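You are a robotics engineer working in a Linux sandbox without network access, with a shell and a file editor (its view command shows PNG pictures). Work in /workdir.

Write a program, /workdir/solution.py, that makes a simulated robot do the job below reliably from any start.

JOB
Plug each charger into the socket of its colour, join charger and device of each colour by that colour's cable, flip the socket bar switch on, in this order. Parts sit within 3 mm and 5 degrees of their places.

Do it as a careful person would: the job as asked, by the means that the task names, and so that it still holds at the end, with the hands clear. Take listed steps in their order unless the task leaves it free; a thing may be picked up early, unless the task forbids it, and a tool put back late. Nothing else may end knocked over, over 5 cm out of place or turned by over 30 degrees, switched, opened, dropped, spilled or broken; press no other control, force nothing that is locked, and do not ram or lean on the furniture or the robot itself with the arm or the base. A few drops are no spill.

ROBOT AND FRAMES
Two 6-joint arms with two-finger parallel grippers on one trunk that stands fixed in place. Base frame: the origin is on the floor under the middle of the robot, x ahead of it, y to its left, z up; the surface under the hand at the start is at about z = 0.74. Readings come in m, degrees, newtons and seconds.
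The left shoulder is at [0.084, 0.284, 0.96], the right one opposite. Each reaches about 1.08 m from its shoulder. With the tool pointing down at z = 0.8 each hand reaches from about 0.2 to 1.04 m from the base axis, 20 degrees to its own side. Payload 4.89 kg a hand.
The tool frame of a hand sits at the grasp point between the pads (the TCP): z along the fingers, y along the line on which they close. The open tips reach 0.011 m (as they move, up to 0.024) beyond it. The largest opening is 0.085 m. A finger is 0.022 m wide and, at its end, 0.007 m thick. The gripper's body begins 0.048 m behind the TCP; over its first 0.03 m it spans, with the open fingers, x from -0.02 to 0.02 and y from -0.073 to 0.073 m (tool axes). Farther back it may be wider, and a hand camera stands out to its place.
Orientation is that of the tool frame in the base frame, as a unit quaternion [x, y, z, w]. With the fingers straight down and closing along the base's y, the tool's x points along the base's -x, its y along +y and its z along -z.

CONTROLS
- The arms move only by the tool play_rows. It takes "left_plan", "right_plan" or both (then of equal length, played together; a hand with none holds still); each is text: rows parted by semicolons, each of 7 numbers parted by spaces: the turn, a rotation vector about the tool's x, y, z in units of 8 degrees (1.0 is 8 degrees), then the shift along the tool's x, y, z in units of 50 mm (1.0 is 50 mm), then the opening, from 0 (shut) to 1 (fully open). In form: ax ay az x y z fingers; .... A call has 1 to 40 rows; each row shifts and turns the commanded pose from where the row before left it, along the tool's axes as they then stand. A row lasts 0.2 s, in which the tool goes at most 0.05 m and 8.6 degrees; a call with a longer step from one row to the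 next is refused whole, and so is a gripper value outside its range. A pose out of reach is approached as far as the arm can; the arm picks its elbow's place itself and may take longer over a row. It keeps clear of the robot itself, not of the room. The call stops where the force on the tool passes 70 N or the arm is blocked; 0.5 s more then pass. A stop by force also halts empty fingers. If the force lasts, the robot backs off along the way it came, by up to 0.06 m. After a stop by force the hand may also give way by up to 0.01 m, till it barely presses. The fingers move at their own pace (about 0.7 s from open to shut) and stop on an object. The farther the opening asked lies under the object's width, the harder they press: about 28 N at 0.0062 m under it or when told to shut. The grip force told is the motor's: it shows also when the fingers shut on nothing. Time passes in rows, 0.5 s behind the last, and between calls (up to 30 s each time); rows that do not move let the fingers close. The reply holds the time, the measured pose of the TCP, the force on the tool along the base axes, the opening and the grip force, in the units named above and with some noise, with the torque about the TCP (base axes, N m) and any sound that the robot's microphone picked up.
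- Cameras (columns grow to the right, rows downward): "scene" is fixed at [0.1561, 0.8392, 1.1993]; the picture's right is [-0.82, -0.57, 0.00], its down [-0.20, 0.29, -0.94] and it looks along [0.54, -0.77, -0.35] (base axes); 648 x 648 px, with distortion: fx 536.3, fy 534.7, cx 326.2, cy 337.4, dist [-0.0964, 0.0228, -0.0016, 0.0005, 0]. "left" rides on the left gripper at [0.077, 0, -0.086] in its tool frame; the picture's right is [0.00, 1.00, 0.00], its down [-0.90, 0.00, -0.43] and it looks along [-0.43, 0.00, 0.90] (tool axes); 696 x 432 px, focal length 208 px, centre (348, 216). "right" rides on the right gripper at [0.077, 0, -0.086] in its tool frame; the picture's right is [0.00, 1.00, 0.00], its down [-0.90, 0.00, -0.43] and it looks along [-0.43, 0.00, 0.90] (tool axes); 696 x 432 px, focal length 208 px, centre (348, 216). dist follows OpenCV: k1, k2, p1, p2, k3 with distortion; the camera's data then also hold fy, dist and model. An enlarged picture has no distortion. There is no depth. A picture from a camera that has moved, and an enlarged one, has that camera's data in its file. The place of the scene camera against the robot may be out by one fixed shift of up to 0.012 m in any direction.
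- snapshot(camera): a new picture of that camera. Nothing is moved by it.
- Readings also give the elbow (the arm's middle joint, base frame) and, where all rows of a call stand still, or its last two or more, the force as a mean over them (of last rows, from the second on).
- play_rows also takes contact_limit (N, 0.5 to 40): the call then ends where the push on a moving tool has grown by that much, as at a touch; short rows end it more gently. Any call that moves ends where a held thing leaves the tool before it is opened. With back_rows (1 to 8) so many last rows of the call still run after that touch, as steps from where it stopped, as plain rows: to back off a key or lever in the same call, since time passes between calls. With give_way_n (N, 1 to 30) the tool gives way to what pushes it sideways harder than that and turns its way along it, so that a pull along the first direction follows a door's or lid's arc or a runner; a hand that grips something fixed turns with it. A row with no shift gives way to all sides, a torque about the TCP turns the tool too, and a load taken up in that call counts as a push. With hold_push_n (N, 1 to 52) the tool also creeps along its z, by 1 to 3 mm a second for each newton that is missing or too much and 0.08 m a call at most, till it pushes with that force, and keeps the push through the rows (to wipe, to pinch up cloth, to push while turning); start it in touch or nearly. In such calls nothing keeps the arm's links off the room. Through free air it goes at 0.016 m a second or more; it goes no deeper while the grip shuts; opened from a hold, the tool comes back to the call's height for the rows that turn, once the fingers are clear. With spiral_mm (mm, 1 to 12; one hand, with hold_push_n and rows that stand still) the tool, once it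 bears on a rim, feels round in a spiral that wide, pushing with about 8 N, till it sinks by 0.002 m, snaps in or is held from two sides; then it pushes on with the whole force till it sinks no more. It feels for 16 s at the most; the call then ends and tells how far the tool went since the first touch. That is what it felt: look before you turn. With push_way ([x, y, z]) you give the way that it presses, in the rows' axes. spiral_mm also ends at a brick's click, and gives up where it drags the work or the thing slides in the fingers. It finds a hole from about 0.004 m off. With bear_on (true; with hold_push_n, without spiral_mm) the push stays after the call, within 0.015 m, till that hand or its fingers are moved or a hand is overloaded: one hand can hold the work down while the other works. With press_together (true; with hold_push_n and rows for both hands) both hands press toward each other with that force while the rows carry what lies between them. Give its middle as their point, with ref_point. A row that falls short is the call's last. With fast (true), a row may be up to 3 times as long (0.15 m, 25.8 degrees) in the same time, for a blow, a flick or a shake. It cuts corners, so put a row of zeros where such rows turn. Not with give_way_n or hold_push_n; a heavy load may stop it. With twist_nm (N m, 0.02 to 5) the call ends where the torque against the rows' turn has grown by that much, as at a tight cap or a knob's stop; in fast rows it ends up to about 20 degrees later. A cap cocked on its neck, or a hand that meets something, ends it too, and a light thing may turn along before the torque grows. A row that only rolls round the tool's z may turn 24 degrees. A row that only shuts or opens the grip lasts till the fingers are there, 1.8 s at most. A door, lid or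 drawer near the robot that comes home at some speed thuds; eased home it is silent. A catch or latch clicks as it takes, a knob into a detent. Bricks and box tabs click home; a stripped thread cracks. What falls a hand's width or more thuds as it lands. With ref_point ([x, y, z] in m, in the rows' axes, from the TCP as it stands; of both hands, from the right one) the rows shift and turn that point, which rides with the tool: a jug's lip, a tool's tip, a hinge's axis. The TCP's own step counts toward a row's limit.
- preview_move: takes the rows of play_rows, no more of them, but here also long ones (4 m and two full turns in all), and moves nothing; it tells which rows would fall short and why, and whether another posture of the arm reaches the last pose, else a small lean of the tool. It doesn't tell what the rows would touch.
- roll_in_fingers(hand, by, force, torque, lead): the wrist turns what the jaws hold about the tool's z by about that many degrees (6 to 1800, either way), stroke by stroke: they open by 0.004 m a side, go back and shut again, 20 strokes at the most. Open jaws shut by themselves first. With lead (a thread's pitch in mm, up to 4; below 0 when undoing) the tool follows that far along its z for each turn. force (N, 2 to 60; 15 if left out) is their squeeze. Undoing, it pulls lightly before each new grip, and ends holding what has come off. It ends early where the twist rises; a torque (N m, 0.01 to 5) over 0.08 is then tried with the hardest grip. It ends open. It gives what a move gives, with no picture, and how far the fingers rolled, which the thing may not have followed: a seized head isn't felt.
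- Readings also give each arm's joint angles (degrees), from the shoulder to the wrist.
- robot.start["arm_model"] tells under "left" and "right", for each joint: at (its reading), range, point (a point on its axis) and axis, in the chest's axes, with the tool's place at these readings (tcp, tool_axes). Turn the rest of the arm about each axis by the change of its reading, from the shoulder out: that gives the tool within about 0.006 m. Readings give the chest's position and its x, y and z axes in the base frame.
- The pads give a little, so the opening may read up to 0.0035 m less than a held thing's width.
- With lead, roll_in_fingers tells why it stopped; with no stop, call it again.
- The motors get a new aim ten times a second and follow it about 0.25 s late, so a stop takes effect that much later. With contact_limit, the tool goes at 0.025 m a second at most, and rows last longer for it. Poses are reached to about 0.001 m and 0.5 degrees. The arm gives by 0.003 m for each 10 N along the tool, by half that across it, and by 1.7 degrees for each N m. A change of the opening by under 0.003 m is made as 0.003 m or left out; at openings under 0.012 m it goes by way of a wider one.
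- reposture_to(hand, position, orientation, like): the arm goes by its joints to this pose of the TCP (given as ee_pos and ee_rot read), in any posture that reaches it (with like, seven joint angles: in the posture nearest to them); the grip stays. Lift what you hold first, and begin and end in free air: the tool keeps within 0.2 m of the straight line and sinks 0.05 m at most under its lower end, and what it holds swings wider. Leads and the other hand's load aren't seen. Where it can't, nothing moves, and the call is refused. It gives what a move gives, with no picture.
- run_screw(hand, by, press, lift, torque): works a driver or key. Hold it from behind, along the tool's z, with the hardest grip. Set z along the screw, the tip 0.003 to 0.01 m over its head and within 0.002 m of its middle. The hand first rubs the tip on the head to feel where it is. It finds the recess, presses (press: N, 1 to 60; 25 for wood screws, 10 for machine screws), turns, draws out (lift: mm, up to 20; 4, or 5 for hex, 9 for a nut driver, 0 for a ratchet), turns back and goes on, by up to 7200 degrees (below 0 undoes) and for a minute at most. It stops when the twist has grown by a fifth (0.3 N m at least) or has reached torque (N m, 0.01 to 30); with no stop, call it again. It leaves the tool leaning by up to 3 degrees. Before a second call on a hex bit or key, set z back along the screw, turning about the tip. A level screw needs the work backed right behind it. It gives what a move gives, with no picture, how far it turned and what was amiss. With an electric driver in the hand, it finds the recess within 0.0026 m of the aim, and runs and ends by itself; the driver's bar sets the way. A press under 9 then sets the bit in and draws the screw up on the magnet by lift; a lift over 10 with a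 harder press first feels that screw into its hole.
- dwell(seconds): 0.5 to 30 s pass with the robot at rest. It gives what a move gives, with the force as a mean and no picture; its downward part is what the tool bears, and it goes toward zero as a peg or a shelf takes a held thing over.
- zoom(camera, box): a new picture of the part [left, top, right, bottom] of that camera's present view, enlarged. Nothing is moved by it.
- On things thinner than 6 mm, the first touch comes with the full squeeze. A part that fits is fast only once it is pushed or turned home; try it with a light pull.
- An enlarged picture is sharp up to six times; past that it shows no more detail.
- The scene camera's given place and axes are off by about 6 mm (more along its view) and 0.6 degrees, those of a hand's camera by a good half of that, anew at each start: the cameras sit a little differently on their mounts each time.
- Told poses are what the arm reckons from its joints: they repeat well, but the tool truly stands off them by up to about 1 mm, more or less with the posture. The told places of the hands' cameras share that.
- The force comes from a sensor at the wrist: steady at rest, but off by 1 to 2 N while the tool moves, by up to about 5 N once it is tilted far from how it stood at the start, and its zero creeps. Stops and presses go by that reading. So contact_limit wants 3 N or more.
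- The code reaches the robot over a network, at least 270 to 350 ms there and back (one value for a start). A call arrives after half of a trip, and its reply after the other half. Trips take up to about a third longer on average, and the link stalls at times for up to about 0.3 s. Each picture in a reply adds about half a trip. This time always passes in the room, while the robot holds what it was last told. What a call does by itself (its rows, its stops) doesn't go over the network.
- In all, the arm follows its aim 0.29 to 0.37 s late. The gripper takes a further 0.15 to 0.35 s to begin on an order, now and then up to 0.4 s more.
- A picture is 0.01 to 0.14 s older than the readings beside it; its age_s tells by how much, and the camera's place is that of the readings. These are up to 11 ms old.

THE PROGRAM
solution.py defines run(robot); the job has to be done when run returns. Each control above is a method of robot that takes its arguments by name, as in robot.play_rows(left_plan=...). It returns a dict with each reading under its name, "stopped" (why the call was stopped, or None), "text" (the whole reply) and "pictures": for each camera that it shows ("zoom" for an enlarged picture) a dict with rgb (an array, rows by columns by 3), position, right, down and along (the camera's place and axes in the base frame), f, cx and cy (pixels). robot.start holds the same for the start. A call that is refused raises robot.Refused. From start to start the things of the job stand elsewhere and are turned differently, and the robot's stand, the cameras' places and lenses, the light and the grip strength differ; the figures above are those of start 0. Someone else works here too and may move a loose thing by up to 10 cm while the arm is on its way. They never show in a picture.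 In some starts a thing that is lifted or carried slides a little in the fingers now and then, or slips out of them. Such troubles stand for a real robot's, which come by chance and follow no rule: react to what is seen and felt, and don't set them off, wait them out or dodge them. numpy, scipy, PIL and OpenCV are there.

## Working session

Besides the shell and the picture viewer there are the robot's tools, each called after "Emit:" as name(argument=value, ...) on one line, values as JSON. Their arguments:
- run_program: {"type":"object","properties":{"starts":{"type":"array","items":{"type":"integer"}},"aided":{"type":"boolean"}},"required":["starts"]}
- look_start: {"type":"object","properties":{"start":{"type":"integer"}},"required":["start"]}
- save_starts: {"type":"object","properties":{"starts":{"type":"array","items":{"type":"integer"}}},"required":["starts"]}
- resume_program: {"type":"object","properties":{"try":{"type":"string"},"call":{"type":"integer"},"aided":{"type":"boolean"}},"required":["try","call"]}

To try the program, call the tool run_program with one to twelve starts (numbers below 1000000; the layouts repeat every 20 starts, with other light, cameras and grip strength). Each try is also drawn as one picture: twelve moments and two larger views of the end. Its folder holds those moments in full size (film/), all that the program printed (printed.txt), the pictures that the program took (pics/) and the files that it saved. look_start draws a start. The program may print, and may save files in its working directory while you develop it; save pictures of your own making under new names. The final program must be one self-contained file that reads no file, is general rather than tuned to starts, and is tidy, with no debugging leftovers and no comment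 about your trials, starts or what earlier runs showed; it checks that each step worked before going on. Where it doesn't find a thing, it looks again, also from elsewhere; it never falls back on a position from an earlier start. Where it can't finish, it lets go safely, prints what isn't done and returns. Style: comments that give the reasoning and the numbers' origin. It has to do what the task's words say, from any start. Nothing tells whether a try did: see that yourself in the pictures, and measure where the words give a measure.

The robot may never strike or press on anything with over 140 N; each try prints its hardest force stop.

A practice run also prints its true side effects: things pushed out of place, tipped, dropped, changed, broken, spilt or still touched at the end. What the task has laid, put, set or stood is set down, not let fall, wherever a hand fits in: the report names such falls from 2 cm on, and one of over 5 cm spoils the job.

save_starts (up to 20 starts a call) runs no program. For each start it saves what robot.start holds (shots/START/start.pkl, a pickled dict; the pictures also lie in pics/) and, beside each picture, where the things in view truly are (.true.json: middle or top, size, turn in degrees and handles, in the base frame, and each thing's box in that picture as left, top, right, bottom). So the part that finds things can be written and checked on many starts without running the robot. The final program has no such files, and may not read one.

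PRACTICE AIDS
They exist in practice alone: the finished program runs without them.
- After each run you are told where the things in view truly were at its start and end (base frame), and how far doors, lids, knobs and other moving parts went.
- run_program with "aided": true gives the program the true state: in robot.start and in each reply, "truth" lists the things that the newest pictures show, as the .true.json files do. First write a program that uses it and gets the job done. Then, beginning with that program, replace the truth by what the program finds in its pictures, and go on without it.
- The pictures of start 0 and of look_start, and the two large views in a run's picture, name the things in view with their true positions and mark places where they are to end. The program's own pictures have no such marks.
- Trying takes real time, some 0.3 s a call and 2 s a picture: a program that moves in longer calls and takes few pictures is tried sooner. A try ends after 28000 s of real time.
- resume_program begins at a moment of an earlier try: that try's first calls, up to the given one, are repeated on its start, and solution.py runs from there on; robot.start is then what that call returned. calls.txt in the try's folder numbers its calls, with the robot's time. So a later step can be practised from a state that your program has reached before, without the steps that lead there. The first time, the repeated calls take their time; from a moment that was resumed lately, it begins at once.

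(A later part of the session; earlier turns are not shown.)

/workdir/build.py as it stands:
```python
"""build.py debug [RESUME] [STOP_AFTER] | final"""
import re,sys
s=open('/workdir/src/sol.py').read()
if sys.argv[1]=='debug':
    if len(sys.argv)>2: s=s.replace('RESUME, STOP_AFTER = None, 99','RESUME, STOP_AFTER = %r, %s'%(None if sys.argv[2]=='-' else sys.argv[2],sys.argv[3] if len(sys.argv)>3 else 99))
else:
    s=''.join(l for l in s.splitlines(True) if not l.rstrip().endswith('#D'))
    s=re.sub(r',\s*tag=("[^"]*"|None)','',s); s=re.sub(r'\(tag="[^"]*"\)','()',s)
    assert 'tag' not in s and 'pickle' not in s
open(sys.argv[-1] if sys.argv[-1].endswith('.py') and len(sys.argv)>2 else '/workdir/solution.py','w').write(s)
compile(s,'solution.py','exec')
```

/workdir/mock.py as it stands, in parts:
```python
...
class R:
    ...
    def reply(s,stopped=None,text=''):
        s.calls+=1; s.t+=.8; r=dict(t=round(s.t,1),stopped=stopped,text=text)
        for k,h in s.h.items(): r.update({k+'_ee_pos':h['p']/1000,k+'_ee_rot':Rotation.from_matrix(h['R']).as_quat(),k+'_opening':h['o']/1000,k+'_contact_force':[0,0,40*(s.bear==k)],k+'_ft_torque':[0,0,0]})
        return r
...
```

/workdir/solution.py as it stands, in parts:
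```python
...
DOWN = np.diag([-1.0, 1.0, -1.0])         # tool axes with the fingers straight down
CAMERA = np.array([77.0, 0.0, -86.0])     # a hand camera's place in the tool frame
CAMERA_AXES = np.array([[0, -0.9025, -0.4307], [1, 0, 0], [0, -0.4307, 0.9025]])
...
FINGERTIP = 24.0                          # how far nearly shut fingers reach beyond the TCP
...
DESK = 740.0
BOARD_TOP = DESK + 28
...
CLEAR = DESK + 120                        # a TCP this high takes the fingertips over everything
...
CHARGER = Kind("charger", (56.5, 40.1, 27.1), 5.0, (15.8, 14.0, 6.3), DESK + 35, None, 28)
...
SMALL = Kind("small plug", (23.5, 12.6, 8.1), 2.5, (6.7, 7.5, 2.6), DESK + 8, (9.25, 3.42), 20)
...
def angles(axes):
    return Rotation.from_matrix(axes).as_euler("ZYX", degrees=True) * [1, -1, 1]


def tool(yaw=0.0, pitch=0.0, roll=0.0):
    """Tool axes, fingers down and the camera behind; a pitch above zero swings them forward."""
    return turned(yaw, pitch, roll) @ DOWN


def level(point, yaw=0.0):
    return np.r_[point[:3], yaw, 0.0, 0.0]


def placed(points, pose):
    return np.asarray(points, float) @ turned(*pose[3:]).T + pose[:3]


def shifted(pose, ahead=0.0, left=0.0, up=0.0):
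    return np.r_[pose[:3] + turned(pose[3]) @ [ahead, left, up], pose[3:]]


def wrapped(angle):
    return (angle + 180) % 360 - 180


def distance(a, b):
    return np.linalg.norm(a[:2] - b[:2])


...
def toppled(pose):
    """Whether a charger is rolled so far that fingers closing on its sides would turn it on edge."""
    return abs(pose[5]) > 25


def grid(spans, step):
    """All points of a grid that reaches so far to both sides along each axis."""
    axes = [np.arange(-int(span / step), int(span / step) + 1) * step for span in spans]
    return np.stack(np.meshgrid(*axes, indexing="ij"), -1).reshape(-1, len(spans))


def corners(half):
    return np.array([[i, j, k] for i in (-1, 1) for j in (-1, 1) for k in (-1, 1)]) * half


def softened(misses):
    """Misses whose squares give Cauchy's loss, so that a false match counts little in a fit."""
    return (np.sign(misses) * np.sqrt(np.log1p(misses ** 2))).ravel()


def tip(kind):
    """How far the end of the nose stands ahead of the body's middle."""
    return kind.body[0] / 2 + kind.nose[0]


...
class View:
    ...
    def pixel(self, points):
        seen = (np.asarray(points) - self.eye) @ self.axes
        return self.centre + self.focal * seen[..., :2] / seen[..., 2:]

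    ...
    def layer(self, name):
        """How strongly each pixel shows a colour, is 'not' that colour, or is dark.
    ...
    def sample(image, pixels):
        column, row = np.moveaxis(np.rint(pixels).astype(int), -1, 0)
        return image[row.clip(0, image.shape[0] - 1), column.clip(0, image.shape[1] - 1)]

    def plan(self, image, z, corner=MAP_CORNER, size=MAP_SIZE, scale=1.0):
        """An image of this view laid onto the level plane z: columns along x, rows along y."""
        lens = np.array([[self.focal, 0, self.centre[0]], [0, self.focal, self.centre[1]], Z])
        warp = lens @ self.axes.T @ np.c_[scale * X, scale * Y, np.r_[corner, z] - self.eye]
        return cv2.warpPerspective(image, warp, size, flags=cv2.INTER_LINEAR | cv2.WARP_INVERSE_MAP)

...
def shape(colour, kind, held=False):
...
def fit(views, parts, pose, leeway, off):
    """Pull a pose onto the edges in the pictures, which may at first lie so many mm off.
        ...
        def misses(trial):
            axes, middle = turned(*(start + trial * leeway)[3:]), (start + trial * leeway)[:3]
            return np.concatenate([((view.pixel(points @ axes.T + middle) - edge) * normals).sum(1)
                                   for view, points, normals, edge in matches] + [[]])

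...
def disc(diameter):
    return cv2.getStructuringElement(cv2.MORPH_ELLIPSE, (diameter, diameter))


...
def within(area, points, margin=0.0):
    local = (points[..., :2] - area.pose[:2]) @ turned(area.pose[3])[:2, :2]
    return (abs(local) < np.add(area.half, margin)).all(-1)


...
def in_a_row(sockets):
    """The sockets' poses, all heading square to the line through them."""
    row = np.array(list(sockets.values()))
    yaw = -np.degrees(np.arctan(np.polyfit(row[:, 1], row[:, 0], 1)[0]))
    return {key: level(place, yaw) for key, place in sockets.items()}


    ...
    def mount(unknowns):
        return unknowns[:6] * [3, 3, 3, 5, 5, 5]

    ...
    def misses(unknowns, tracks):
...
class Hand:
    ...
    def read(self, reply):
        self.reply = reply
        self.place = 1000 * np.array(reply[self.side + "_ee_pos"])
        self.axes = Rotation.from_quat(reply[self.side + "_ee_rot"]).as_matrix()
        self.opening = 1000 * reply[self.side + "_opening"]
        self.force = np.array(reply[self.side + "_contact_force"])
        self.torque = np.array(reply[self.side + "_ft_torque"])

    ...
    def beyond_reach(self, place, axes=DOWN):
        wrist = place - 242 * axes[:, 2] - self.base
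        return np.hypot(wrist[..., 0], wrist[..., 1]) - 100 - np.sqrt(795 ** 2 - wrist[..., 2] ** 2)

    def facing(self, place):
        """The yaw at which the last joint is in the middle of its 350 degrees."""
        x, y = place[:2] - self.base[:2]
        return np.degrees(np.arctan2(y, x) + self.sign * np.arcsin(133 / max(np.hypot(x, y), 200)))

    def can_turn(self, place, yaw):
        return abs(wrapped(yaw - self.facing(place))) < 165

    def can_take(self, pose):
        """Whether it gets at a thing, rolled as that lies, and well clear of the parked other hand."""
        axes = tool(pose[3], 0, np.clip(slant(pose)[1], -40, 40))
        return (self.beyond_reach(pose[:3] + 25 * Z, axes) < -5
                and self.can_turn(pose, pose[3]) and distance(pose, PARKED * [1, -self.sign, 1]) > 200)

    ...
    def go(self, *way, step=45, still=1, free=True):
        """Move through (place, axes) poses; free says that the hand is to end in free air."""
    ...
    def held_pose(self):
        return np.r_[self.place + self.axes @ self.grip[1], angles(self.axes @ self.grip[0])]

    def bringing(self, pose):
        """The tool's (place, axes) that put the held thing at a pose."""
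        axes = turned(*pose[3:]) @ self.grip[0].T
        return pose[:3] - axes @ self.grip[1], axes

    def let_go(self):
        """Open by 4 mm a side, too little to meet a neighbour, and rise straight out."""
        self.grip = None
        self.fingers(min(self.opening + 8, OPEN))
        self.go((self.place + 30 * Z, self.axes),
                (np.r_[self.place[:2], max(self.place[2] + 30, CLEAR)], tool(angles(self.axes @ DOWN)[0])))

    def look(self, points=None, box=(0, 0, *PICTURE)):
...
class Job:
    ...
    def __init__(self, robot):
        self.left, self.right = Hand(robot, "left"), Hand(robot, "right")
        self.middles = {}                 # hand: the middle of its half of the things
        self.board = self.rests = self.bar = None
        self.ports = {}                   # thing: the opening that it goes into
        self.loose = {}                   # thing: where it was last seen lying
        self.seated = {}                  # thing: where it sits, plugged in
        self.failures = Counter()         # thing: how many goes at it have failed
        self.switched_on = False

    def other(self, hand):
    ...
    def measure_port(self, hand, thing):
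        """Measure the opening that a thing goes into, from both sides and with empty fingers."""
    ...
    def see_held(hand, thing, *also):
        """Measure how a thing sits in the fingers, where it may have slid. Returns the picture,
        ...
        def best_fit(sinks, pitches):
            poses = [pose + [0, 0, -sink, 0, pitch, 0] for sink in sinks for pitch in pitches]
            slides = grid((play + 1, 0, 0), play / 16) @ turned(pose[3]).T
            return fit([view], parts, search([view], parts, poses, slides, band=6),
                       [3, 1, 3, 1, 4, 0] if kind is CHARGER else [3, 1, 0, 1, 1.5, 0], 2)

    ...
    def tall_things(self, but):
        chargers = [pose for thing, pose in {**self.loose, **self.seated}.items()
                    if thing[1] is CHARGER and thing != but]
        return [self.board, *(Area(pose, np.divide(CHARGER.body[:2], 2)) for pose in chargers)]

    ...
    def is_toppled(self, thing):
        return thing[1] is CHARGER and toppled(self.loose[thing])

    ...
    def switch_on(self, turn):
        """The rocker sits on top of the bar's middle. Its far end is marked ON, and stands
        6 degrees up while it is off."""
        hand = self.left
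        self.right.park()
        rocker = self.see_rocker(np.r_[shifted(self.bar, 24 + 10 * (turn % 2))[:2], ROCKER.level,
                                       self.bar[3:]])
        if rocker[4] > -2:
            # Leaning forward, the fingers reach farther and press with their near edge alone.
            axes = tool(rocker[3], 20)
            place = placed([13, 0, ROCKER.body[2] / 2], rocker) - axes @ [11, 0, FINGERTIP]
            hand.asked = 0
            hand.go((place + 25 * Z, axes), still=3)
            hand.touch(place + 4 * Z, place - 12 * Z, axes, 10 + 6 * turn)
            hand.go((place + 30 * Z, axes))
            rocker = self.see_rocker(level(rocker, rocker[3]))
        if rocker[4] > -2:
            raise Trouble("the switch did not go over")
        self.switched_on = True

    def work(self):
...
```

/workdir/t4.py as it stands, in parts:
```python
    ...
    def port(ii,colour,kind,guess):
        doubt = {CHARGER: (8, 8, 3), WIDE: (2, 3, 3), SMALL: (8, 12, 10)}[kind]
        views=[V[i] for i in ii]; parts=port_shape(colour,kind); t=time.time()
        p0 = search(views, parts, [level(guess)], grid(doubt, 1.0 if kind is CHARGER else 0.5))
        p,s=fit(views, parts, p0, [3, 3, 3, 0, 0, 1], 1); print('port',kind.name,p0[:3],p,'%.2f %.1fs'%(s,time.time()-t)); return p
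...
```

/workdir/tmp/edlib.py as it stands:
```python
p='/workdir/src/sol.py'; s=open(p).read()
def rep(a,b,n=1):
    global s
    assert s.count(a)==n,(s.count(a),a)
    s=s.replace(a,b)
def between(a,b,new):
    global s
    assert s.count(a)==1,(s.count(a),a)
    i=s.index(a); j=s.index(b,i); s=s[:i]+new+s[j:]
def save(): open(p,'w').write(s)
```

```bash
cd /workdir && python3 build.py final && sed -n '/^def spot/,/^# -* how a camera sits/p' solution.py; sed -n '/    def locate/,/    def measure_port/p;/    def straddle_charger/,/    def straddle_plug/p;/    def carry/,/    def hold_board/p;/    def work/,$p' solution.py
```

```text
def spot(view, colour, kind, glare=False):
    """Rough poses of the things of this colour and kind that lie in a view, the likeliest first."""
    length, width, height = kind.body
    plug, mask, leeway, found = kind in PLUGS, view.mask(colour, glare), [5, 5, 2, 10, 0, 0], []

    def cable_behind(way):
        rear = grid((4, 3, 0), 1.0) - (length / 2 + 8) * X
        return view.sample(mask, view.pixel(placed(rear, way))).sum()

    def prongs_ahead(way):
        # Two thin lines 12.5 mm apart, light or dark.
        ahead = grid((2, 14, 0), 0.5) + np.c_[[length / 2 + 12] * 4, [0] * 4, [-3, 0, 3, 6]][:, None]
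        shade = view.sample(view.layer("dark"), view.pixel(placed(ahead, way))).reshape(4, 9, -1).mean(1)
        left, right = shade[:, :-10] - shade[:, 5:-5], shade[:, 10:] - shade[:, 5:-5]
        line = np.maximum(np.minimum(left, right), np.minimum(-left, -right))
        return np.minimum(line[:, :-25], line[:, 25:]).max()

    # Cables are 4 mm thick and letters 9 mm high; seen at a slant, a thing's sides add to its size.
    for pose, long, short in patches(view, mask, kind.level, 9 if plug else 15, 1 if plug else 11):
        if not (0.75 * length < long < 1.2 * length + 1.3 * height
                and 0.6 * width < short < 1.2 * width + 1.3 * height
                and view.shows(pose[:3] + corners([long / 2 + 6, long / 2 + 6, 0]))):
            continue
        if plug:
            # The outline tells its kind and its line, the cable which way along that it points.
            ways = [max((level(pose, wrapped(pose[3] + turn + end)) for end in (0, 180)), key=cable_behind)
                    for turn in (0, 90)]
            pose, support, seen = max(((*fit([view], shape(colour, other), way, leeway, 4), other)
                                       for other in PLUGS for way in ways), key=lambda trial: trial[1])
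            if seen is kind:
                found.append((pose, support))
        else:
            # A charger lies in its tray or 21.5 mm lower on the desk; on its side, 6.5 mm higher.
            lies = [(0, 0), (21.5, 0), (-6.5, 90), (15, 90)] if kind is CHARGER else [(0, 0)]
            sight = (pose[:3] - view.eye) / (view.eye[2] - pose[2])
            pose, support = max((fit([view], shape(colour, kind), pose + [*lower * sight, 0, 0, roll],
                                     leeway, 8) for lower, roll in lies),
                                key=lambda pair: pair[1] - 0.15 * toppled(pair[0]))
            ways = [level(pose, wrapped(pose[3] + turn)) for turn in (0, 180)]
            # In doubt, as on its side where one prong hides the other, it is taken to face the bar.
            found.append((max(ways, key=lambda way: prongs_ahead(way) * (not toppled(pose))
                              + 1.5 * np.cos(np.radians(way[3]))), support))
    return [pose for pose, support in sorted(found, key=lambda pair: -pair[1]) if support > 0.45]


def measure_lying(views, thing, rough):
    """A spotted thing's pose, and how well it fits, from two views.

    The first left open how high it lies, say on a rim or a cable; the second tells."""
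    parts, sight = shape(*thing), (rough[:3] - views[0].eye) / (views[0].eye[2] - rough[2])

    def tilted(pose, tilts, shifts, band):
        pose = search(views, parts, [pose + [0, 0, 0, 0, *tilt] for tilt in tilts], shifts, band)
        return fit(views, parts, pose, [5, 5, 3, 5, 8, 8], 1 + band / 3)

    pose = search(views[1:], parts[:1], [rough], grid([26], 1.0) * sight)
    pose, support = fit(views, parts, pose, [5, 5, 3, 5, 3, 3], 3)
    if support < 0.85:                    # it may lie aslant
        trial = tilted(pose, grid((24, 24), 12.0), grid((4, 4, 4), 1.0), 3)
        pose, support = trial if trial[1] > support + 0.05 else (pose, support)
    if support < 0.8 and thing[1] is CHARGER:     # after a fall, it may lie any way up
        shifts = grid([28], 2.0) * sight + grid((4, 4, 0), 2.0)[:, None]
        trial = tilted(rough, grid((36, 90), 18.0), shifts.reshape(-1, 3), 6)
        pose, support = trial if trial[1] > max(support + 0.05, 0.65) else (pose, support)
    return pose, support


def lettered(view, colour, pose):
    """Whether a charger's top has its print. That gives a contrast of 11 or more, grain up to 5.

    Its lower half is left out, as something beside a toppled charger may hide that."""
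    face = grid((16, 12, 0), 0.5).reshape(65, -1, 3) + CHARGER.body[2] / 2 * Z
    upper, contrast = face[..., 1] * np.sin(np.radians(pose[5])) > -2, 0
    for layer in colour, "dark":
        shade = view.sample(view.layer(layer), view.pixel(placed(face, pose)))
        contrast += np.percentile(abs(shade - ndimage.gaussian_filter(shade, 5))[upper], 90)
    return contrast > 7


# ---------------------------------------------------------------- how a camera sits
    def locate(self, hand, thing):
        """Measure a loose thing from both sides. Says False if it lies elsewhere than thought."""
        guess, kind = self.loose[thing], thing[1]

        def look_from(pose, side, spread):
            up = 92 if kind in PLUGS else 100     # it then shows above the fingers, at 0.2 mm a pixel
            hand.travel(shifted(pose, 0, side, up)[:3], tool(guess[3]))
            return hand.look(pose[:3] + corners([spread, spread, 0]))

        first = look_from(guess, -30, kind.body[0] + 22)
        found = self.lying(first, thing) or self.lying(hand.look(), thing)
        if not found:
            self.seek(thing)
            return False
        pose = self.loose[thing] = min(found, key=lambda pose: distance(pose, guess))
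        if not (first.shows(pose[:3] + corners([tip(kind), tip(kind), 0]))
                and abs(wrapped(pose[3] - guess[3])) < 25 and hand.can_take(pose)):
            return False
        views = [first, look_from(pose, 30, tip(kind) + 12)]
        pose, support = measure_lying(views, thing, pose)
        if support <= 0.5:
            return False
        # A charger's outline is the same upside down, but then its port would not take the plug.
        if kind is CHARGER and (self.failures[thing] or toppled(pose)):
            if toppled(pose):
                views = [look_from(pose, -110 * np.sin(np.radians(pose[5])), tip(kind))]
            if not any(lettered(view, thing[0], pose) for view in views):
                pose[5] = wrapped(pose[5] + 180)
        self.loose[thing] = pose
        return hand.can_take(pose)

    def measure_port(self, hand, thing):
    def straddle_charger(self, hand, thing, turn):
        """Lower the open fingers round a charger; returns its width between them."""
        pose, (length, width, _) = self.loose[thing], CHARGER.body
        # By its upper two thirds: the fingertips then stay clear of the tray.
        axes, height, hand.asked = tool(pose[3]), 13, width + (18, 12)[turn % 2]
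        if self.awkward(thing):
            # End to end then. To turn it up, the hand starts leaning toward the side of the print.
            lean = 20 * np.sign(pose[5]) * toppled(pose)
            side = max((1, -1), key=lambda side: (hand.can_turn(pose, pose[3] + 90 * side), side * lean,
                                                  -abs(wrapped(pose[3] + 90 * side - hand.facing(pose)))))
            axes, width, hand.asked = tool(pose[3] + 90 * side, abs(lean)), length, length + 12
            # This far open, the fingertips reach 18 mm beyond the TCP; they stay 2 mm off the prongs.
            height = 20 + abs(axes[:, 2] @ turned(*pose[3:]))[1:] @ CHARGER.nose[1:] / 2
        place = pose[:3] - height * axes[:, 2]
        hand.go((place + 32 * Z, axes), step=25)
        if hand.touch(place, place, axes, 8) and hand.place[2] > place[2] + 3:
            raise Trouble(f"a finger met something beside the {name(thing)}")
        return width

    def straddle_plug(self, hand, thing, turn, roll):
    def carry(self, hand, thing, goal, spare=0):
        """Bring the held thing over a goal: low and round the tall things, else over them."""
        start, kind = hand.held_pose(), thing[1]
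        (x0, y0), (x1, y1), back = start[:2], goal[:2], min(start[0], goal[0]) - 80
        for bends in [], [(x0, y1)], [(x1, y0)], [(back, y0), (back, y1)]:
            path, underside = np.array([(x0, y0), *bends, (x1, y1)]), CARRY
            passed = np.linspace(path[:-1], path[1:], 60).reshape(-1, 2)
            if not any(within(area, passed, tip(kind) + 2).any() for area in self.tall_things(thing)):
                break
        else:
            path, underside = path[[0, -1]], TALLEST_DEVICE + 8
        height = max(underside + spare + kind.body[2] / 2, start[2])
        way = [np.r_[x0, y0, height, start[3:5], 0], *(level([*p, height], goal[3]) for p in path[1:]),
               np.r_[x1, y1, height, goal[3:]]]
        hand.go(*map(hand.bringing, way), step=24)

    def lay_down(self, hand, thing, goal, doubt=0):
        """Set the held thing down at a goal, feeling for the surface, and let go. doubt is how
        much lower than thought it may hang."""
        self.carry(hand, thing, goal, doubt)
        place, axes = hand.bringing(goal)
        hand.touch(place + (4 + doubt) * Z, place - 25 * Z, axes)
        self.loose[thing] = hand.held_pose()
        hand.let_go()

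    def turn_up(self, hand, thing, goal):
        """Lay a toppled charger down rolled by 75 degrees: it settles on the next face, some 3 mm
        lower, while the hand, which leans by 55 degrees then, still clears the desk."""
        lay = self.loose[thing]
        hand.regard_as_held(level(hand.held_pose(), lay[3]))
        side = np.sign(wrapped(angles(hand.axes @ DOWN)[0] - lay[3]))
        # Heading away from the shoulder, it has the hand lean across the arm, which costs no reach.
        # Taken from the wrong side, it is only laid that way, to be rolled the next time.
        goal = np.r_[goal[:3], hand.facing(goal), 0, -75 * side * (side * lay[5] > 0)]
        self.lay_down(hand, thing, goal, doubt=10)
        self.loose[thing][5] = 0

    def clear_place(self, hand, thing):
        """The nearest place with room for a thing and fingers that its plugger reaches as well."""
        taker, pose, port = self.plugger(thing), self.loose[thing], self.ports[thing]
        view = hand.overlook(pose[0] - 60, pose[1] + 60 * taker.sign)
        places = find_clearings(view, tip(thing[1]) + 6)
        places = np.c_[places, np.full(len(places), thing[1].level)]
        good = np.maximum(*(one.beyond_reach(places + 25 * Z) for one in (hand, taker))) < -45
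        leans = self.is_toppled(thing)    # a leaning hand needs more room, also from the trunk
        good &= np.hypot(*places.T[:2]) > 480 * leans
        for area in *self.tall_things(thing), self.bar_area():
            good &= ~within(area, places, 110 if leans else 70)
        if not good.any():
            raise Trouble(f"there is no room to put the {name(thing)} down and take it anew")
        place = places[good][np.linalg.norm(places[good] - pose[:3], axis=1).argmin()]
        # It is laid heading for its port, so that a cable trails behind it.
        return level(place, np.degrees(np.arctan2(port[1] - place[1], port[0] - place[0])))

    def is_toppled(self, thing):
        return thing[1] is CHARGER and toppled(self.loose[thing])

    def awkward(self, thing):
        """Whether a charger has toppled, or lacks the 22 mm that a finger needs on each side."""
        fingers = placed(grid((14, CHARGER.body[1] / 2 + 22, 0), 2.0), self.loose[thing])
        hemmed_in = any(within(area, fingers).any() for area in self.tall_things(thing))
        return thing[1] is CHARGER and hemmed_in or self.is_toppled(thing)

    def fetch(self, thing, turn):
        """Get a thing into the hand that plugs it in. One that this hand can't take as it needs
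        to is first moved to a clear place."""
        plugger = self.plugger(thing)
        for _ in range(7):
            if thing not in self.loose or not (plugger.can_take(self.loose[thing])
                                               or self.other(plugger).can_take(self.loose[thing])):
                self.seek(thing)
            hand = plugger if plugger.can_take(self.loose[thing]) else self.other(plugger)
            if not hand.can_take(self.loose[thing]):
                raise Trouble(f"the {name(thing)} lies out of reach")
            self.other(hand).park()
            direct = hand is plugger and not self.awkward(thing)
            goal = None if direct else self.clear_place(hand, thing)
            hand.asked = thing[1].body[1] + 22
            if self.locate(hand, thing) and not (direct and self.awkward(thing)):
                self.pick(hand, thing, turn, direct)
                if direct:
                    return
                (self.turn_up if self.is_toppled(thing) else self.lay_down)(hand, thing, goal)
        raise Trouble(f"the {name(thing)} could not be made out")

    def hold_board(self, hand, port):
    def work(self):
        self.get_bearings()
        while len(self.seated) < len(THINGS):
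            if self.next_thing()[1] is CHARGER:   # it or its neighbours may have been moved
                self.note_loose(self.overlook(self.left, 0))
            thing = self.next_thing()
            try:
                self.plug_in(thing)
            except Trouble as trouble:
                self.recover(thing)
                self.failures[thing] += 1
                if self.failures[thing] >= 7:
                    raise
            if len(self.seated) == len(THINGS):
                self.inspect()
        self.retry(self.switch_on)


THINGS = [(colour, kind) for kind in (CHARGER, WIDE, SMALL) for colour in COLOURS]


def name(thing):
    return f"{thing[0]} {thing[1].name}"


def run(robot):
    job = Job(robot)
    try:
        job.work()
    except (Trouble, robot.Refused) as trouble:
        undone = [name(thing) for thing in THINGS if thing not in job.seated]
        print(f"Stopped: {trouble}. Not done: {', '.join(undone + ['switch'])}.")
    for hand in job.left, job.right:
        with suppress(Trouble):
            hand.park()
```

```bash
cd /workdir && cp solution.py tmp/final_before.py && awk 'length>100{print FNR": "$0}' solution.py; python3 - <<'EOF'
import ast
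t=ast.parse(open('/workdir/solution.py').read())
names={n.id for n in ast.walk(t) if isinstance(n,ast.Name) and isinstance(n.ctx,ast.Load)}|{n.attr for n in ast.walk(t) if isinstance(n,ast.Attribute) and isinstance(n.ctx,ast.Load)}
for n in ast.walk(t):
    if isinstance(n,(ast.FunctionDef,ast.ClassDef)) and n.name not in names: print('unused def',n.name)
    if isinstance(n,(ast.Import,ast.ImportFrom)):
        for a in n.names:
            if (a.asname or a.name) not in names: print('unused import',a.name)
    if isinstance(n,ast.Name) and isinstance(n.ctx,ast.Store) and n.id not in names and n.id!='_': print('unused var',n.id,n.lineno)
    if isinstance(n,ast.Attribute) and isinstance(n.ctx,ast.Store) and n.attr not in names: print('unused attr',n.attr,n.lineno)
EOF
```

```text
108:     """Whether a charger is rolled so far that fingers closing on its sides would turn it on edge."""
267:     # A socket has a coloured frame with round corners, 5.3 mm wide; a charger sits 1.8 mm high in it.
283:             points.append(part.vertices[i] + (part.vertices[j] - part.vertices[i]) * (k + 0.5) / count)
306:                 score += abs(contrast) @ weights / 2 if part.layer == "metal" else contrast @ weights
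471:         ahead = grid((2, 14, 0), 0.5) + np.c_[[length / 2 + 12] * 4, [0] * 4, [-3, 0, 3, 6]][:, None]
472:         shade = view.sample(view.layer("dark"), view.pixel(placed(ahead, way))).reshape(4, 9, -1).mean(1)
485:             ways = [max((level(pose, wrapped(pose[3] + turn + end)) for end in (0, 180)), key=cable_behind)
488:                                        for other in PLUGS for way in ways), key=lambda trial: trial[1])
495:             pose, support = max((fit([view], shape(colour, kind), pose + [*lower * sight, 0, 0, roll],
550:         shown = cv2.erode(view.plan(np.full_like(grey, 255), target[2], corner, size, scale), disc(21))
590:         return (np.stack([view.pixel(spots) for view in views], 1) - pixels) * seen[..., None], spots
600:         unknowns = least_squares(lambda trial: np.r_[softened(misses(trial, good)[0] / noise), trial],
651:         """Whether it gets at a thing, rolled as that lies, and well clear of the parked other hand."""
654:                 and self.can_turn(pose, pose[3]) and distance(pose, PARKED * [1, -self.sign, 1]) > 200)
768:                 (np.r_[self.place[:2], max(self.place[2] + 30, CLEAR)], tool(angles(self.axes @ DOWN)[0])))
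773:             seen = (points - self.place - self.axes @ CAMERA) @ self.axes @ CAMERA_AXES - self.mount[:3]
799:         for shift, turn in (((0, 0, 0), (0, 0, 0)), ((0, 70, 0), (0, 0, 0)), ((0, 0, 0), (35, 0, 20)),
892:         self.ports.update(in_a_row({thing: self.measure_port(self.left, thing) for thing in things}))
934:             up = 92 if kind in PLUGS else 100     # it then shows above the fingers, at 0.2 mm a pixel
1004:             side = max((1, -1), key=lambda side: (hand.can_turn(pose, pose[3] + 90 * side), side * lean,
1005:                                                   -abs(wrapped(pose[3] + 90 * side - hand.facing(pose)))))
1007:             # This far open, the fingertips reach 18 mm beyond the TCP; they stay 2 mm off the prongs.
1058:         frame = placed([*corners(np.divide(kind.body, 2) + [play, 0, 0]), (tip(kind) + 5) * X], pose)
1071:             slid = best_fit(np.linspace(0, 1.2 * play, 9) if kind is CHARGER else [0], range(-30, 31, 5))
1094:             if not any(within(area, passed, tip(kind) + 2).any() for area in self.tall_things(thing)):
1099:         way = [np.r_[x0, y0, height, start[3:5], 0], *(level([*p, height], goal[3]) for p in path[1:]),
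1179:             places = np.c_[self.rests, np.full(len(self.rests), BOARD_TOP)] - axes @ [-11, 0, FINGERTIP]
1184:         way = [(np.array([min(place[0] - 40, 820), hand.sign * 290, DESK + 210]), tool(hand.sign * 60)),
1205:             view = self.see_held(hand, thing, placed(opening[0].vertices + (4 + 2 * away) * X, port))
1223:             return place + axes @ (hand.grip[1] + tip(kind) * hand.grip[0] @ X) - self.ports[thing][:3]
1233:             if kind is SMALL and stood and hand.reply[self.other(hand).side + "_contact_force"][2] < 15:
1269:         if kind is SMALL and turn > 0:    # the board may have moved; if it is hidden, the port tells
1280:         above, axes = hand.bringing(shifted(port, -tip(kind) - 20, 0, hand.held_pose()[2] - port[2]))
1302:             goal = max(goals, key=lambda goal: min([45, *(distance(goal, p) for p in self.loose.values())]))
1328:             covers = any(within(lane, lying) for other, lying in self.loose.items() if other[0] != colour)
unused def run
unused def __init__
unused def __init__
unused def __init__
unused attr switched_on 821
unused attr switched_on 1387
```

```bash
cd /workdir/tmp && cat > ed49.py <<'EOF'
from edlib import *
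def wrap(a,b): rep(a,b)
rep('"""Whether a charger is rolled so far that fingers closing on its sides would turn it on edge."""','"""Whether a charger is rolled so far that a grip on its sides would turn it on edge."""')
rep("# A socket has a coloured frame with round corners, 5.3 mm wide; a charger sits 1.8 mm high in it.","# A socket has a round-cornered frame of colour, 5.3 mm wide; a charger sits 1.8 mm high in it.")
rep("points.append(part.vertices[i] + (part.vertices[j] - part.vertices[i]) * (k + 0.5) / count)","points.append(part.vertices[i]\n                          + (part.vertices[j] - part.vertices[i]) * (k + 0.5) / count)")
rep('''score += abs(contrast) @ weights / 2 if part.layer == "metal" else contrast @ weights''','''score += (abs(contrast) @ weights / 2 if part.layer == "metal"
                          else contrast @ weights)''')
rep('''        ahead = grid((2, 14, 0), 0.5) + np.c_[[length / 2 + 12] * 4, [0] * 4, [-3, 0, 3, 6]][:, None]
        shade = view.sample(view.layer("dark"), view.pixel(placed(ahead, way))).reshape(4, 9, -1).mean(1)
''','''        middles = np.c_[[length / 2 + 12] * 4, [0] * 4, [-3, 0, 3, 6]]
        pixels = view.pixel(placed(grid((2, 14, 0), 0.5) + middles[:, None], way))
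        shade = view.sample(view.layer("dark"), pixels).reshape(4, 9, -1).mean(1)
''')
rep('''            ways = [max((level(pose, wrapped(pose[3] + turn + end)) for end in (0, 180)), key=cable_behind)
                    for turn in (0, 90)]
            pose, support, seen = max(((*fit([view], shape(colour, other), way, leeway, 4), other)
                                       for other in PLUGS for way in ways), key=lambda trial: trial[1])
''','''            ways = [max((level(pose, wrapped(pose[3] + turn + end)) for end in (0, 180)),
                        key=cable_behind) for turn in (0, 90)]
            pose, support, seen = max(((*fit([view], shape(colour, other), way, leeway, 4), other)
                                       for other in PLUGS for way in ways),
                                      key=lambda trial: trial[1])
''')
rep('''            pose, support = max((fit([view], shape(colour, kind), pose + [*lower * sight, 0, 0, roll],
                                     leeway, 8) for lower, roll in lies),
                                key=lambda pair: pair[1] - 0.15 * toppled(pair[0]))
''','''            fits = [fit([view], shape(colour, kind), pose + [*lower * sight, 0, 0, roll], leeway, 8)
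                    for lower, roll in lies]
            pose, support = max(fits, key=lambda pair: pair[1] - 0.15 * toppled(pair[0]))
''')
rep("shown = cv2.erode(view.plan(np.full_like(grey, 255), target[2], corner, size, scale), disc(21))","shown = cv2.erode(view.plan(np.full_like(grey, 255), target[2], corner, size, scale),\n                          disc(21))")
rep("        return (np.stack([view.pixel(spots) for view in views], 1) - pixels) * seen[..., None], spots","        off = np.stack([view.pixel(spots) for view in views], 1) - pixels\n        return off * seen[..., None], spots")
rep('''least_squares(lambda trial: np.r_[softened(misses(trial, good)[0] / noise), trial],
                                 unknowns, method''','''least_squares(
            lambda trial: np.r_[softened(misses(trial, good)[0] / noise), trial],
            unknowns, method''')
rep("and well clear of the parked other hand.","well clear of the parked other hand.")
rep('''        return (self.beyond_reach(pose[:3] + 25 * Z, axes) < -5
                and self.can_turn(pose, pose[3]) and distance(''','''        return (self.beyond_reach(pose[:3] + 25 * Z, axes) < -5 and self.can_turn(pose, pose[3])
                and distance(''')
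rep('''        self.go((self.place + 30 * Z, self.axes),
                (np.r_[self.place[:2], max(self.place[2] + 30, CLEAR)], tool(angles(self.axes @ DOWN)[0])))
''','''        clear = np.r_[self.place[:2], max(self.place[2] + 30, CLEAR)]
        self.go((self.place + 30 * Z, self.axes), (clear, tool(angles(self.axes @ DOWN)[0])))
''')
rep("seen = (points - self.place - self.axes @ CAMERA) @ self.axes @ CAMERA_AXES - self.mount[:3]","seen = ((points - self.place - self.axes @ CAMERA) @ self.axes @ CAMERA_AXES\n                    - self.mount[:3])")
rep('''(((0, 0, 0), (0, 0, 0)), ((0, 70, 0), (0, 0, 0)), ((0, 0, 0), (35, 0, 20)),
                            ((-20, 0, 0), (0, 22, 0)), ((0, 0, 0), (-35, 0, -20)),
                            ((-50, -40, 0), (0, 0, 0)), ((-45, 0, 140), (0, 0, 0))):''','''(((0, 0, 0), (0, 0, 0)), ((0, 70, 0), (0, 0, 0)),
                            ((0, 0, 0), (35, 0, 20)), ((-20, 0, 0), (0, 22, 0)),
                            ((0, 0, 0), (-35, 0, -20)), ((-50, -40, 0), (0, 0, 0)),
                            ((-45, 0, 140), (0, 0, 0))):''')
rep("self.ports.update(in_a_row({thing: self.measure_port(self.left, thing) for thing in things}))","self.ports.update(in_a_row({thing: self.measure_port(self.left, thing)\n                                    for thing in things}))")
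rep("            up = 92 if kind in PLUGS else 100     # it then shows above the fingers, at 0.2 mm a pixel","            up = 92 if kind in PLUGS else 100     # it shows above the fingers, at 0.2 mm a pixel")
rep('''            side = max((1, -1), key=lambda side: (hand.can_turn(pose, pose[3] + 90 * side), side * lean,
                                                  -abs(wrapped(pose[3] + 90 * side - hand.facing(pose)))))
''','''            side = max((1, -1), key=lambda side: (
                hand.can_turn(pose, pose[3] + 90 * side), side * lean,
                -abs(wrapped(pose[3] + 90 * side - hand.facing(pose)))))
''')
rep("# This far open, the fingertips reach 18 mm beyond the TCP; they stay 2 mm off the prongs.","# This far open, the fingertips reach 18 mm past the TCP; they stay 2 mm off the prongs.")
rep("frame = placed([*corners(np.divide(kind.body, 2) + [play, 0, 0]), (tip(kind) + 5) * X], pose)","frame = placed([*corners(np.divide(kind.body, 2) + [play, 0, 0]), (tip(kind) + 5) * X],\n                       pose)")
rep("slid = best_fit(np.linspace(0, 1.2 * play, 9) if kind is CHARGER else [0], range(-30, 31, 5))","slid = best_fit(np.linspace(0, 1.2 * play, 9) if kind is CHARGER else [0],\n                            range(-30, 31, 5))")
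rep("if not any(within(area, passed, tip(kind) + 2).any() for area in self.tall_things(thing)):","if not any(within(area, passed, tip(kind) + 2).any()\n                       for area in self.tall_things(thing)):")
rep('''        way = [np.r_[x0, y0, height, start[3:5], 0], *(level([*p, height], goal[3]) for p in path[1:]),
               np.r_[x1, y1, height, goal[3:]]]''','''        way = [np.r_[x0, y0, height, start[3:5], 0],
               *(level([*bend, height], goal[3]) for bend in path[1:]),
               np.r_[x1, y1, height, goal[3:]]]''')
rep("places = np.c_[self.rests, np.full(len(self.rests), BOARD_TOP)] - axes @ [-11, 0, FINGERTIP]","places = (np.c_[self.rests, np.full(len(self.rests), BOARD_TOP)]\n                      - axes @ [-11, 0, FINGERTIP])")
rep('''        way = [(np.array([min(place[0] - 40, 820), hand.sign * 290, DESK + 210]), tool(hand.sign * 60)),
               (place + [0, hand.sign * 50, 90], axes), (place + 14 * Z, axes)]''','''        aside = np.array([min(place[0] - 40, 820), hand.sign * 290, DESK + 210])
        way = [(aside, tool(hand.sign * 60)), (place + [0, hand.sign * 50, 90], axes),
               (place + 14 * Z, axes)]''')
rep("view = self.see_held(hand, thing, placed(opening[0].vertices + (4 + 2 * away) * X, port))","view = self.see_held(hand, thing,\n                                 placed(opening[0].vertices + (4 + 2 * away) * X, port))")
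rep("            return place + axes @ (hand.grip[1] + tip(kind) * hand.grip[0] @ X) - self.ports[thing][:3]","            in_tool = hand.grip[1] + tip(kind) * hand.grip[0] @ X\n            return place + axes @ in_tool - self.ports[thing][:3]")
rep('''            if kind is SMALL and stood and hand.reply[self.other(hand).side + "_contact_force"][2] < 15:
''','''            bearing = hand.reply[self.other(hand).side + "_contact_force"][2]
            if kind is SMALL and stood and bearing < 15:
''')
rep("# the board may have moved; if it is hidden, the port tells","# the board may have moved; if it's hidden, the port tells")
rep("        above, axes = hand.bringing(shifted(port, -tip(kind) - 20, 0, hand.held_pose()[2] - port[2]))","        higher = hand.held_pose()[2] - port[2]\n        above, axes = hand.bringing(shifted(port, -tip(kind) - 20, 0, higher))")
rep("            goal = max(goals, key=lambda goal: min([45, *(distance(goal, p) for p in self.loose.values())]))","            goal = max(goals, key=lambda goal: min([45, *(distance(goal, other)\n                                                          for other in self.loose.values())]))")
rep("covers = any(within(lane, lying) for other, lying in self.loose.items() if other[0] != colour)","covers = any(within(lane, lying)\n                         for other, lying in self.loose.items() if other[0] != colour)")
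rep("        self.switched_on = False\n","        self.switched_on = False  #D\n")
rep("        self.switched_on = True\n","        self.switched_on = True  #D\n")
rep('''        return thing[1] is CHARGER and hemmed_in or self.is_toppled(thing)''','''        return (thing[1] is CHARGER and hemmed_in) or self.is_toppled(thing)''')
save()
EOF
python3 ed49.py && cd .. && python3 build.py debug && (python3 mock.py 0 0 | grep "^END"; python3 mock.py 100 -50 | grep "^END"); python3 build.py final; awk 'length>100{print FNR": "$0}' solution.py; python3 - <<'EOF'
import ast,difflib
a,b=(ast.unparse(ast.parse(open(p).read())).splitlines() for p in ('/workdir/tmp/final_before.py','/workdir/solution.py'))
print('\n'.join(l[:190] for l in difflib.unified_diff(a,b,n=0,lineterm='') if not l.startswith('@@')))
EOF
grep -n -B2 -A2 '^$' solution.py | awk 'prev2=="" && prev=="" && $0=="" {print "triple blank"} {prev2=prev; prev=$0}' | head -2; python3 - <<'EOF'
s=open('/workdir/solution.py').read()
print('triple blanks',s.count('\n\n\n\n'),'trailing ws',sum(l!=l.rstrip() for l in s.splitlines()))
import re
print([m.start() for m in re.finditer(r'[^\n]\n\n?(def|class) ',s)][:5], [s[m.start()-60:m.end()+20] for m in re.finditer(r'[^\n]\n    def ',s) if not s[:m.start()+1].endswith(('method',':'))][:5])
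EOF
```

```text
END True 12 620.0 {} 
END True 12 698.0 {} 
--- 
+++ 
-    """Whether a charger is rolled so far that fingers closing on its sides would turn it on edge."""
+    """Whether a charger is rolled so far that a grip on its sides would turn it on edge."""
-        ahead = grid((2, 14, 0), 0.5) + np.c_[[length / 2 + 12] * 4, [0] * 4, [-3, 0, 3, 6]][:, None]
-        shade = view.sample(view.layer('dark'), view.pixel(placed(ahead, way))).reshape(4, 9, -1).mean(1)
+        middles = np.c_[[length / 2 + 12] * 4, [0] * 4, [-3, 0, 3, 6]]
+        pixels = view.pixel(placed(grid((2, 14, 0), 0.5) + middles[:, None], way))
+        shade = view.sample(view.layer('dark'), pixels).reshape(4, 9, -1).mean(1)
-            pose, support = max((fit([view], shape(colour, kind), pose + [*lower * sight, 0, 0, roll], leeway, 8) for lower, roll in lies), key=lambda pair: pair[1] - 0.15 * toppled(pair[0]
+            fits = [fit([view], shape(colour, kind), pose + [*lower * sight, 0, 0, roll], leeway, 8) for lower, roll in lies]
+            pose, support = max(fits, key=lambda pair: pair[1] - 0.15 * toppled(pair[0]))
-        return ((np.stack([view.pixel(spots) for view in views], 1) - pixels) * seen[..., None], spots)
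+        off = np.stack([view.pixel(spots) for view in views], 1) - pixels
+        return (off * seen[..., None], spots)
-        """Whether it gets at a thing, rolled as that lies, and well clear of the parked other hand."""
+        """Whether it gets at a thing, rolled as that lies, well clear of the parked other hand."""
-        self.go((self.place + 30 * Z, self.axes), (np.r_[self.place[:2], max(self.place[2] + 30, CLEAR)], tool(angles(self.axes @ DOWN)[0])))
+        clear = np.r_[self.place[:2], max(self.place[2] + 30, CLEAR)]
+        self.go((self.place + 30 * Z, self.axes), (clear, tool(angles(self.axes @ DOWN)[0])))
-        self.switched_on = False
-        way = [np.r_[x0, y0, height, start[3:5], 0], *(level([*p, height], goal[3]) for p in path[1:]), np.r_[x1, y1, height, goal[3:]]]
+        way = [np.r_[x0, y0, height, start[3:5], 0], *(level([*bend, height], goal[3]) for bend in path[1:]), np.r_[x1, y1, height, goal[3:]]]
-        way = [(np.array([min(place[0] - 40, 820), hand.sign * 290, DESK + 210]), tool(hand.sign * 60)), (place + [0, hand.sign * 50, 90], axes), (place + 14 * Z, axes)]
+        aside = np.array([min(place[0] - 40, 820), hand.sign * 290, DESK + 210])
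+        way = [(aside, tool(hand.sign * 60)), (place + [0, hand.sign * 50, 90], axes), (place + 14 * Z, axes)]
-            return place + axes @ (hand.grip[1] + tip(kind) * hand.grip[0] @ X) - self.ports[thing][:3]
+            in_tool = hand.grip[1] + tip(kind) * hand.grip[0] @ X
+            return place + axes @ in_tool - self.ports[thing][:3]
-            if kind is SMALL and stood and (hand.reply[self.other(hand).side + '_contact_force'][2] < 15):
+            bearing = hand.reply[self.other(hand).side + '_contact_force'][2]
+            if kind is SMALL and stood and (bearing < 15):
-        above, axes = hand.bringing(shifted(port, -tip(kind) - 20, 0, hand.held_pose()[2] - port[2]))
+        higher = hand.held_pose()[2] - port[2]
+        above, axes = hand.bringing(shifted(port, -tip(kind) - 20, 0, higher))
-            goal = max(goals, key=lambda goal: min([45, *(distance(goal, p) for p in self.loose.values())]))
+            goal = max(goals, key=lambda goal: min([45, *(distance(goal, other) for other in self.loose.values())]))
-        self.switched_on = True
triple blanks 0 trailing ws 0
[3322, 5329, 16407, 26404, 30200] ['e 0.12 mm, by which the arm\'s reading of its place wavers."""\n    def mount(unknowns):\n   ']
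```

```bash
cd /workdir && python3 - <<'EOF'
import re
s=open('/workdir/solution.py').read()
for m in re.finditer(r'[^\n]\n\n?(def|class) ',s): print(repr(s[m.start()-25:m.end()+14]))
EOF
cp solution.py src/final_033.py; md5sum solution.py
```

```text
'----------------- geometry\n\ndef turned(yaw=0.0'
'----------------- pictures\n\nclass View:\n    """A'
'- finding things by colour\n\ndef disc(diameter)'
'-------- how a camera sits\n\ndef match_features'
'------------------- a hand\n\nclass Hand:\n    """O'
'------------------ the job\n\nclass Job:\n    """Wh'
487370d725afdfa98e18a5b78280f3b3  solution.py
```

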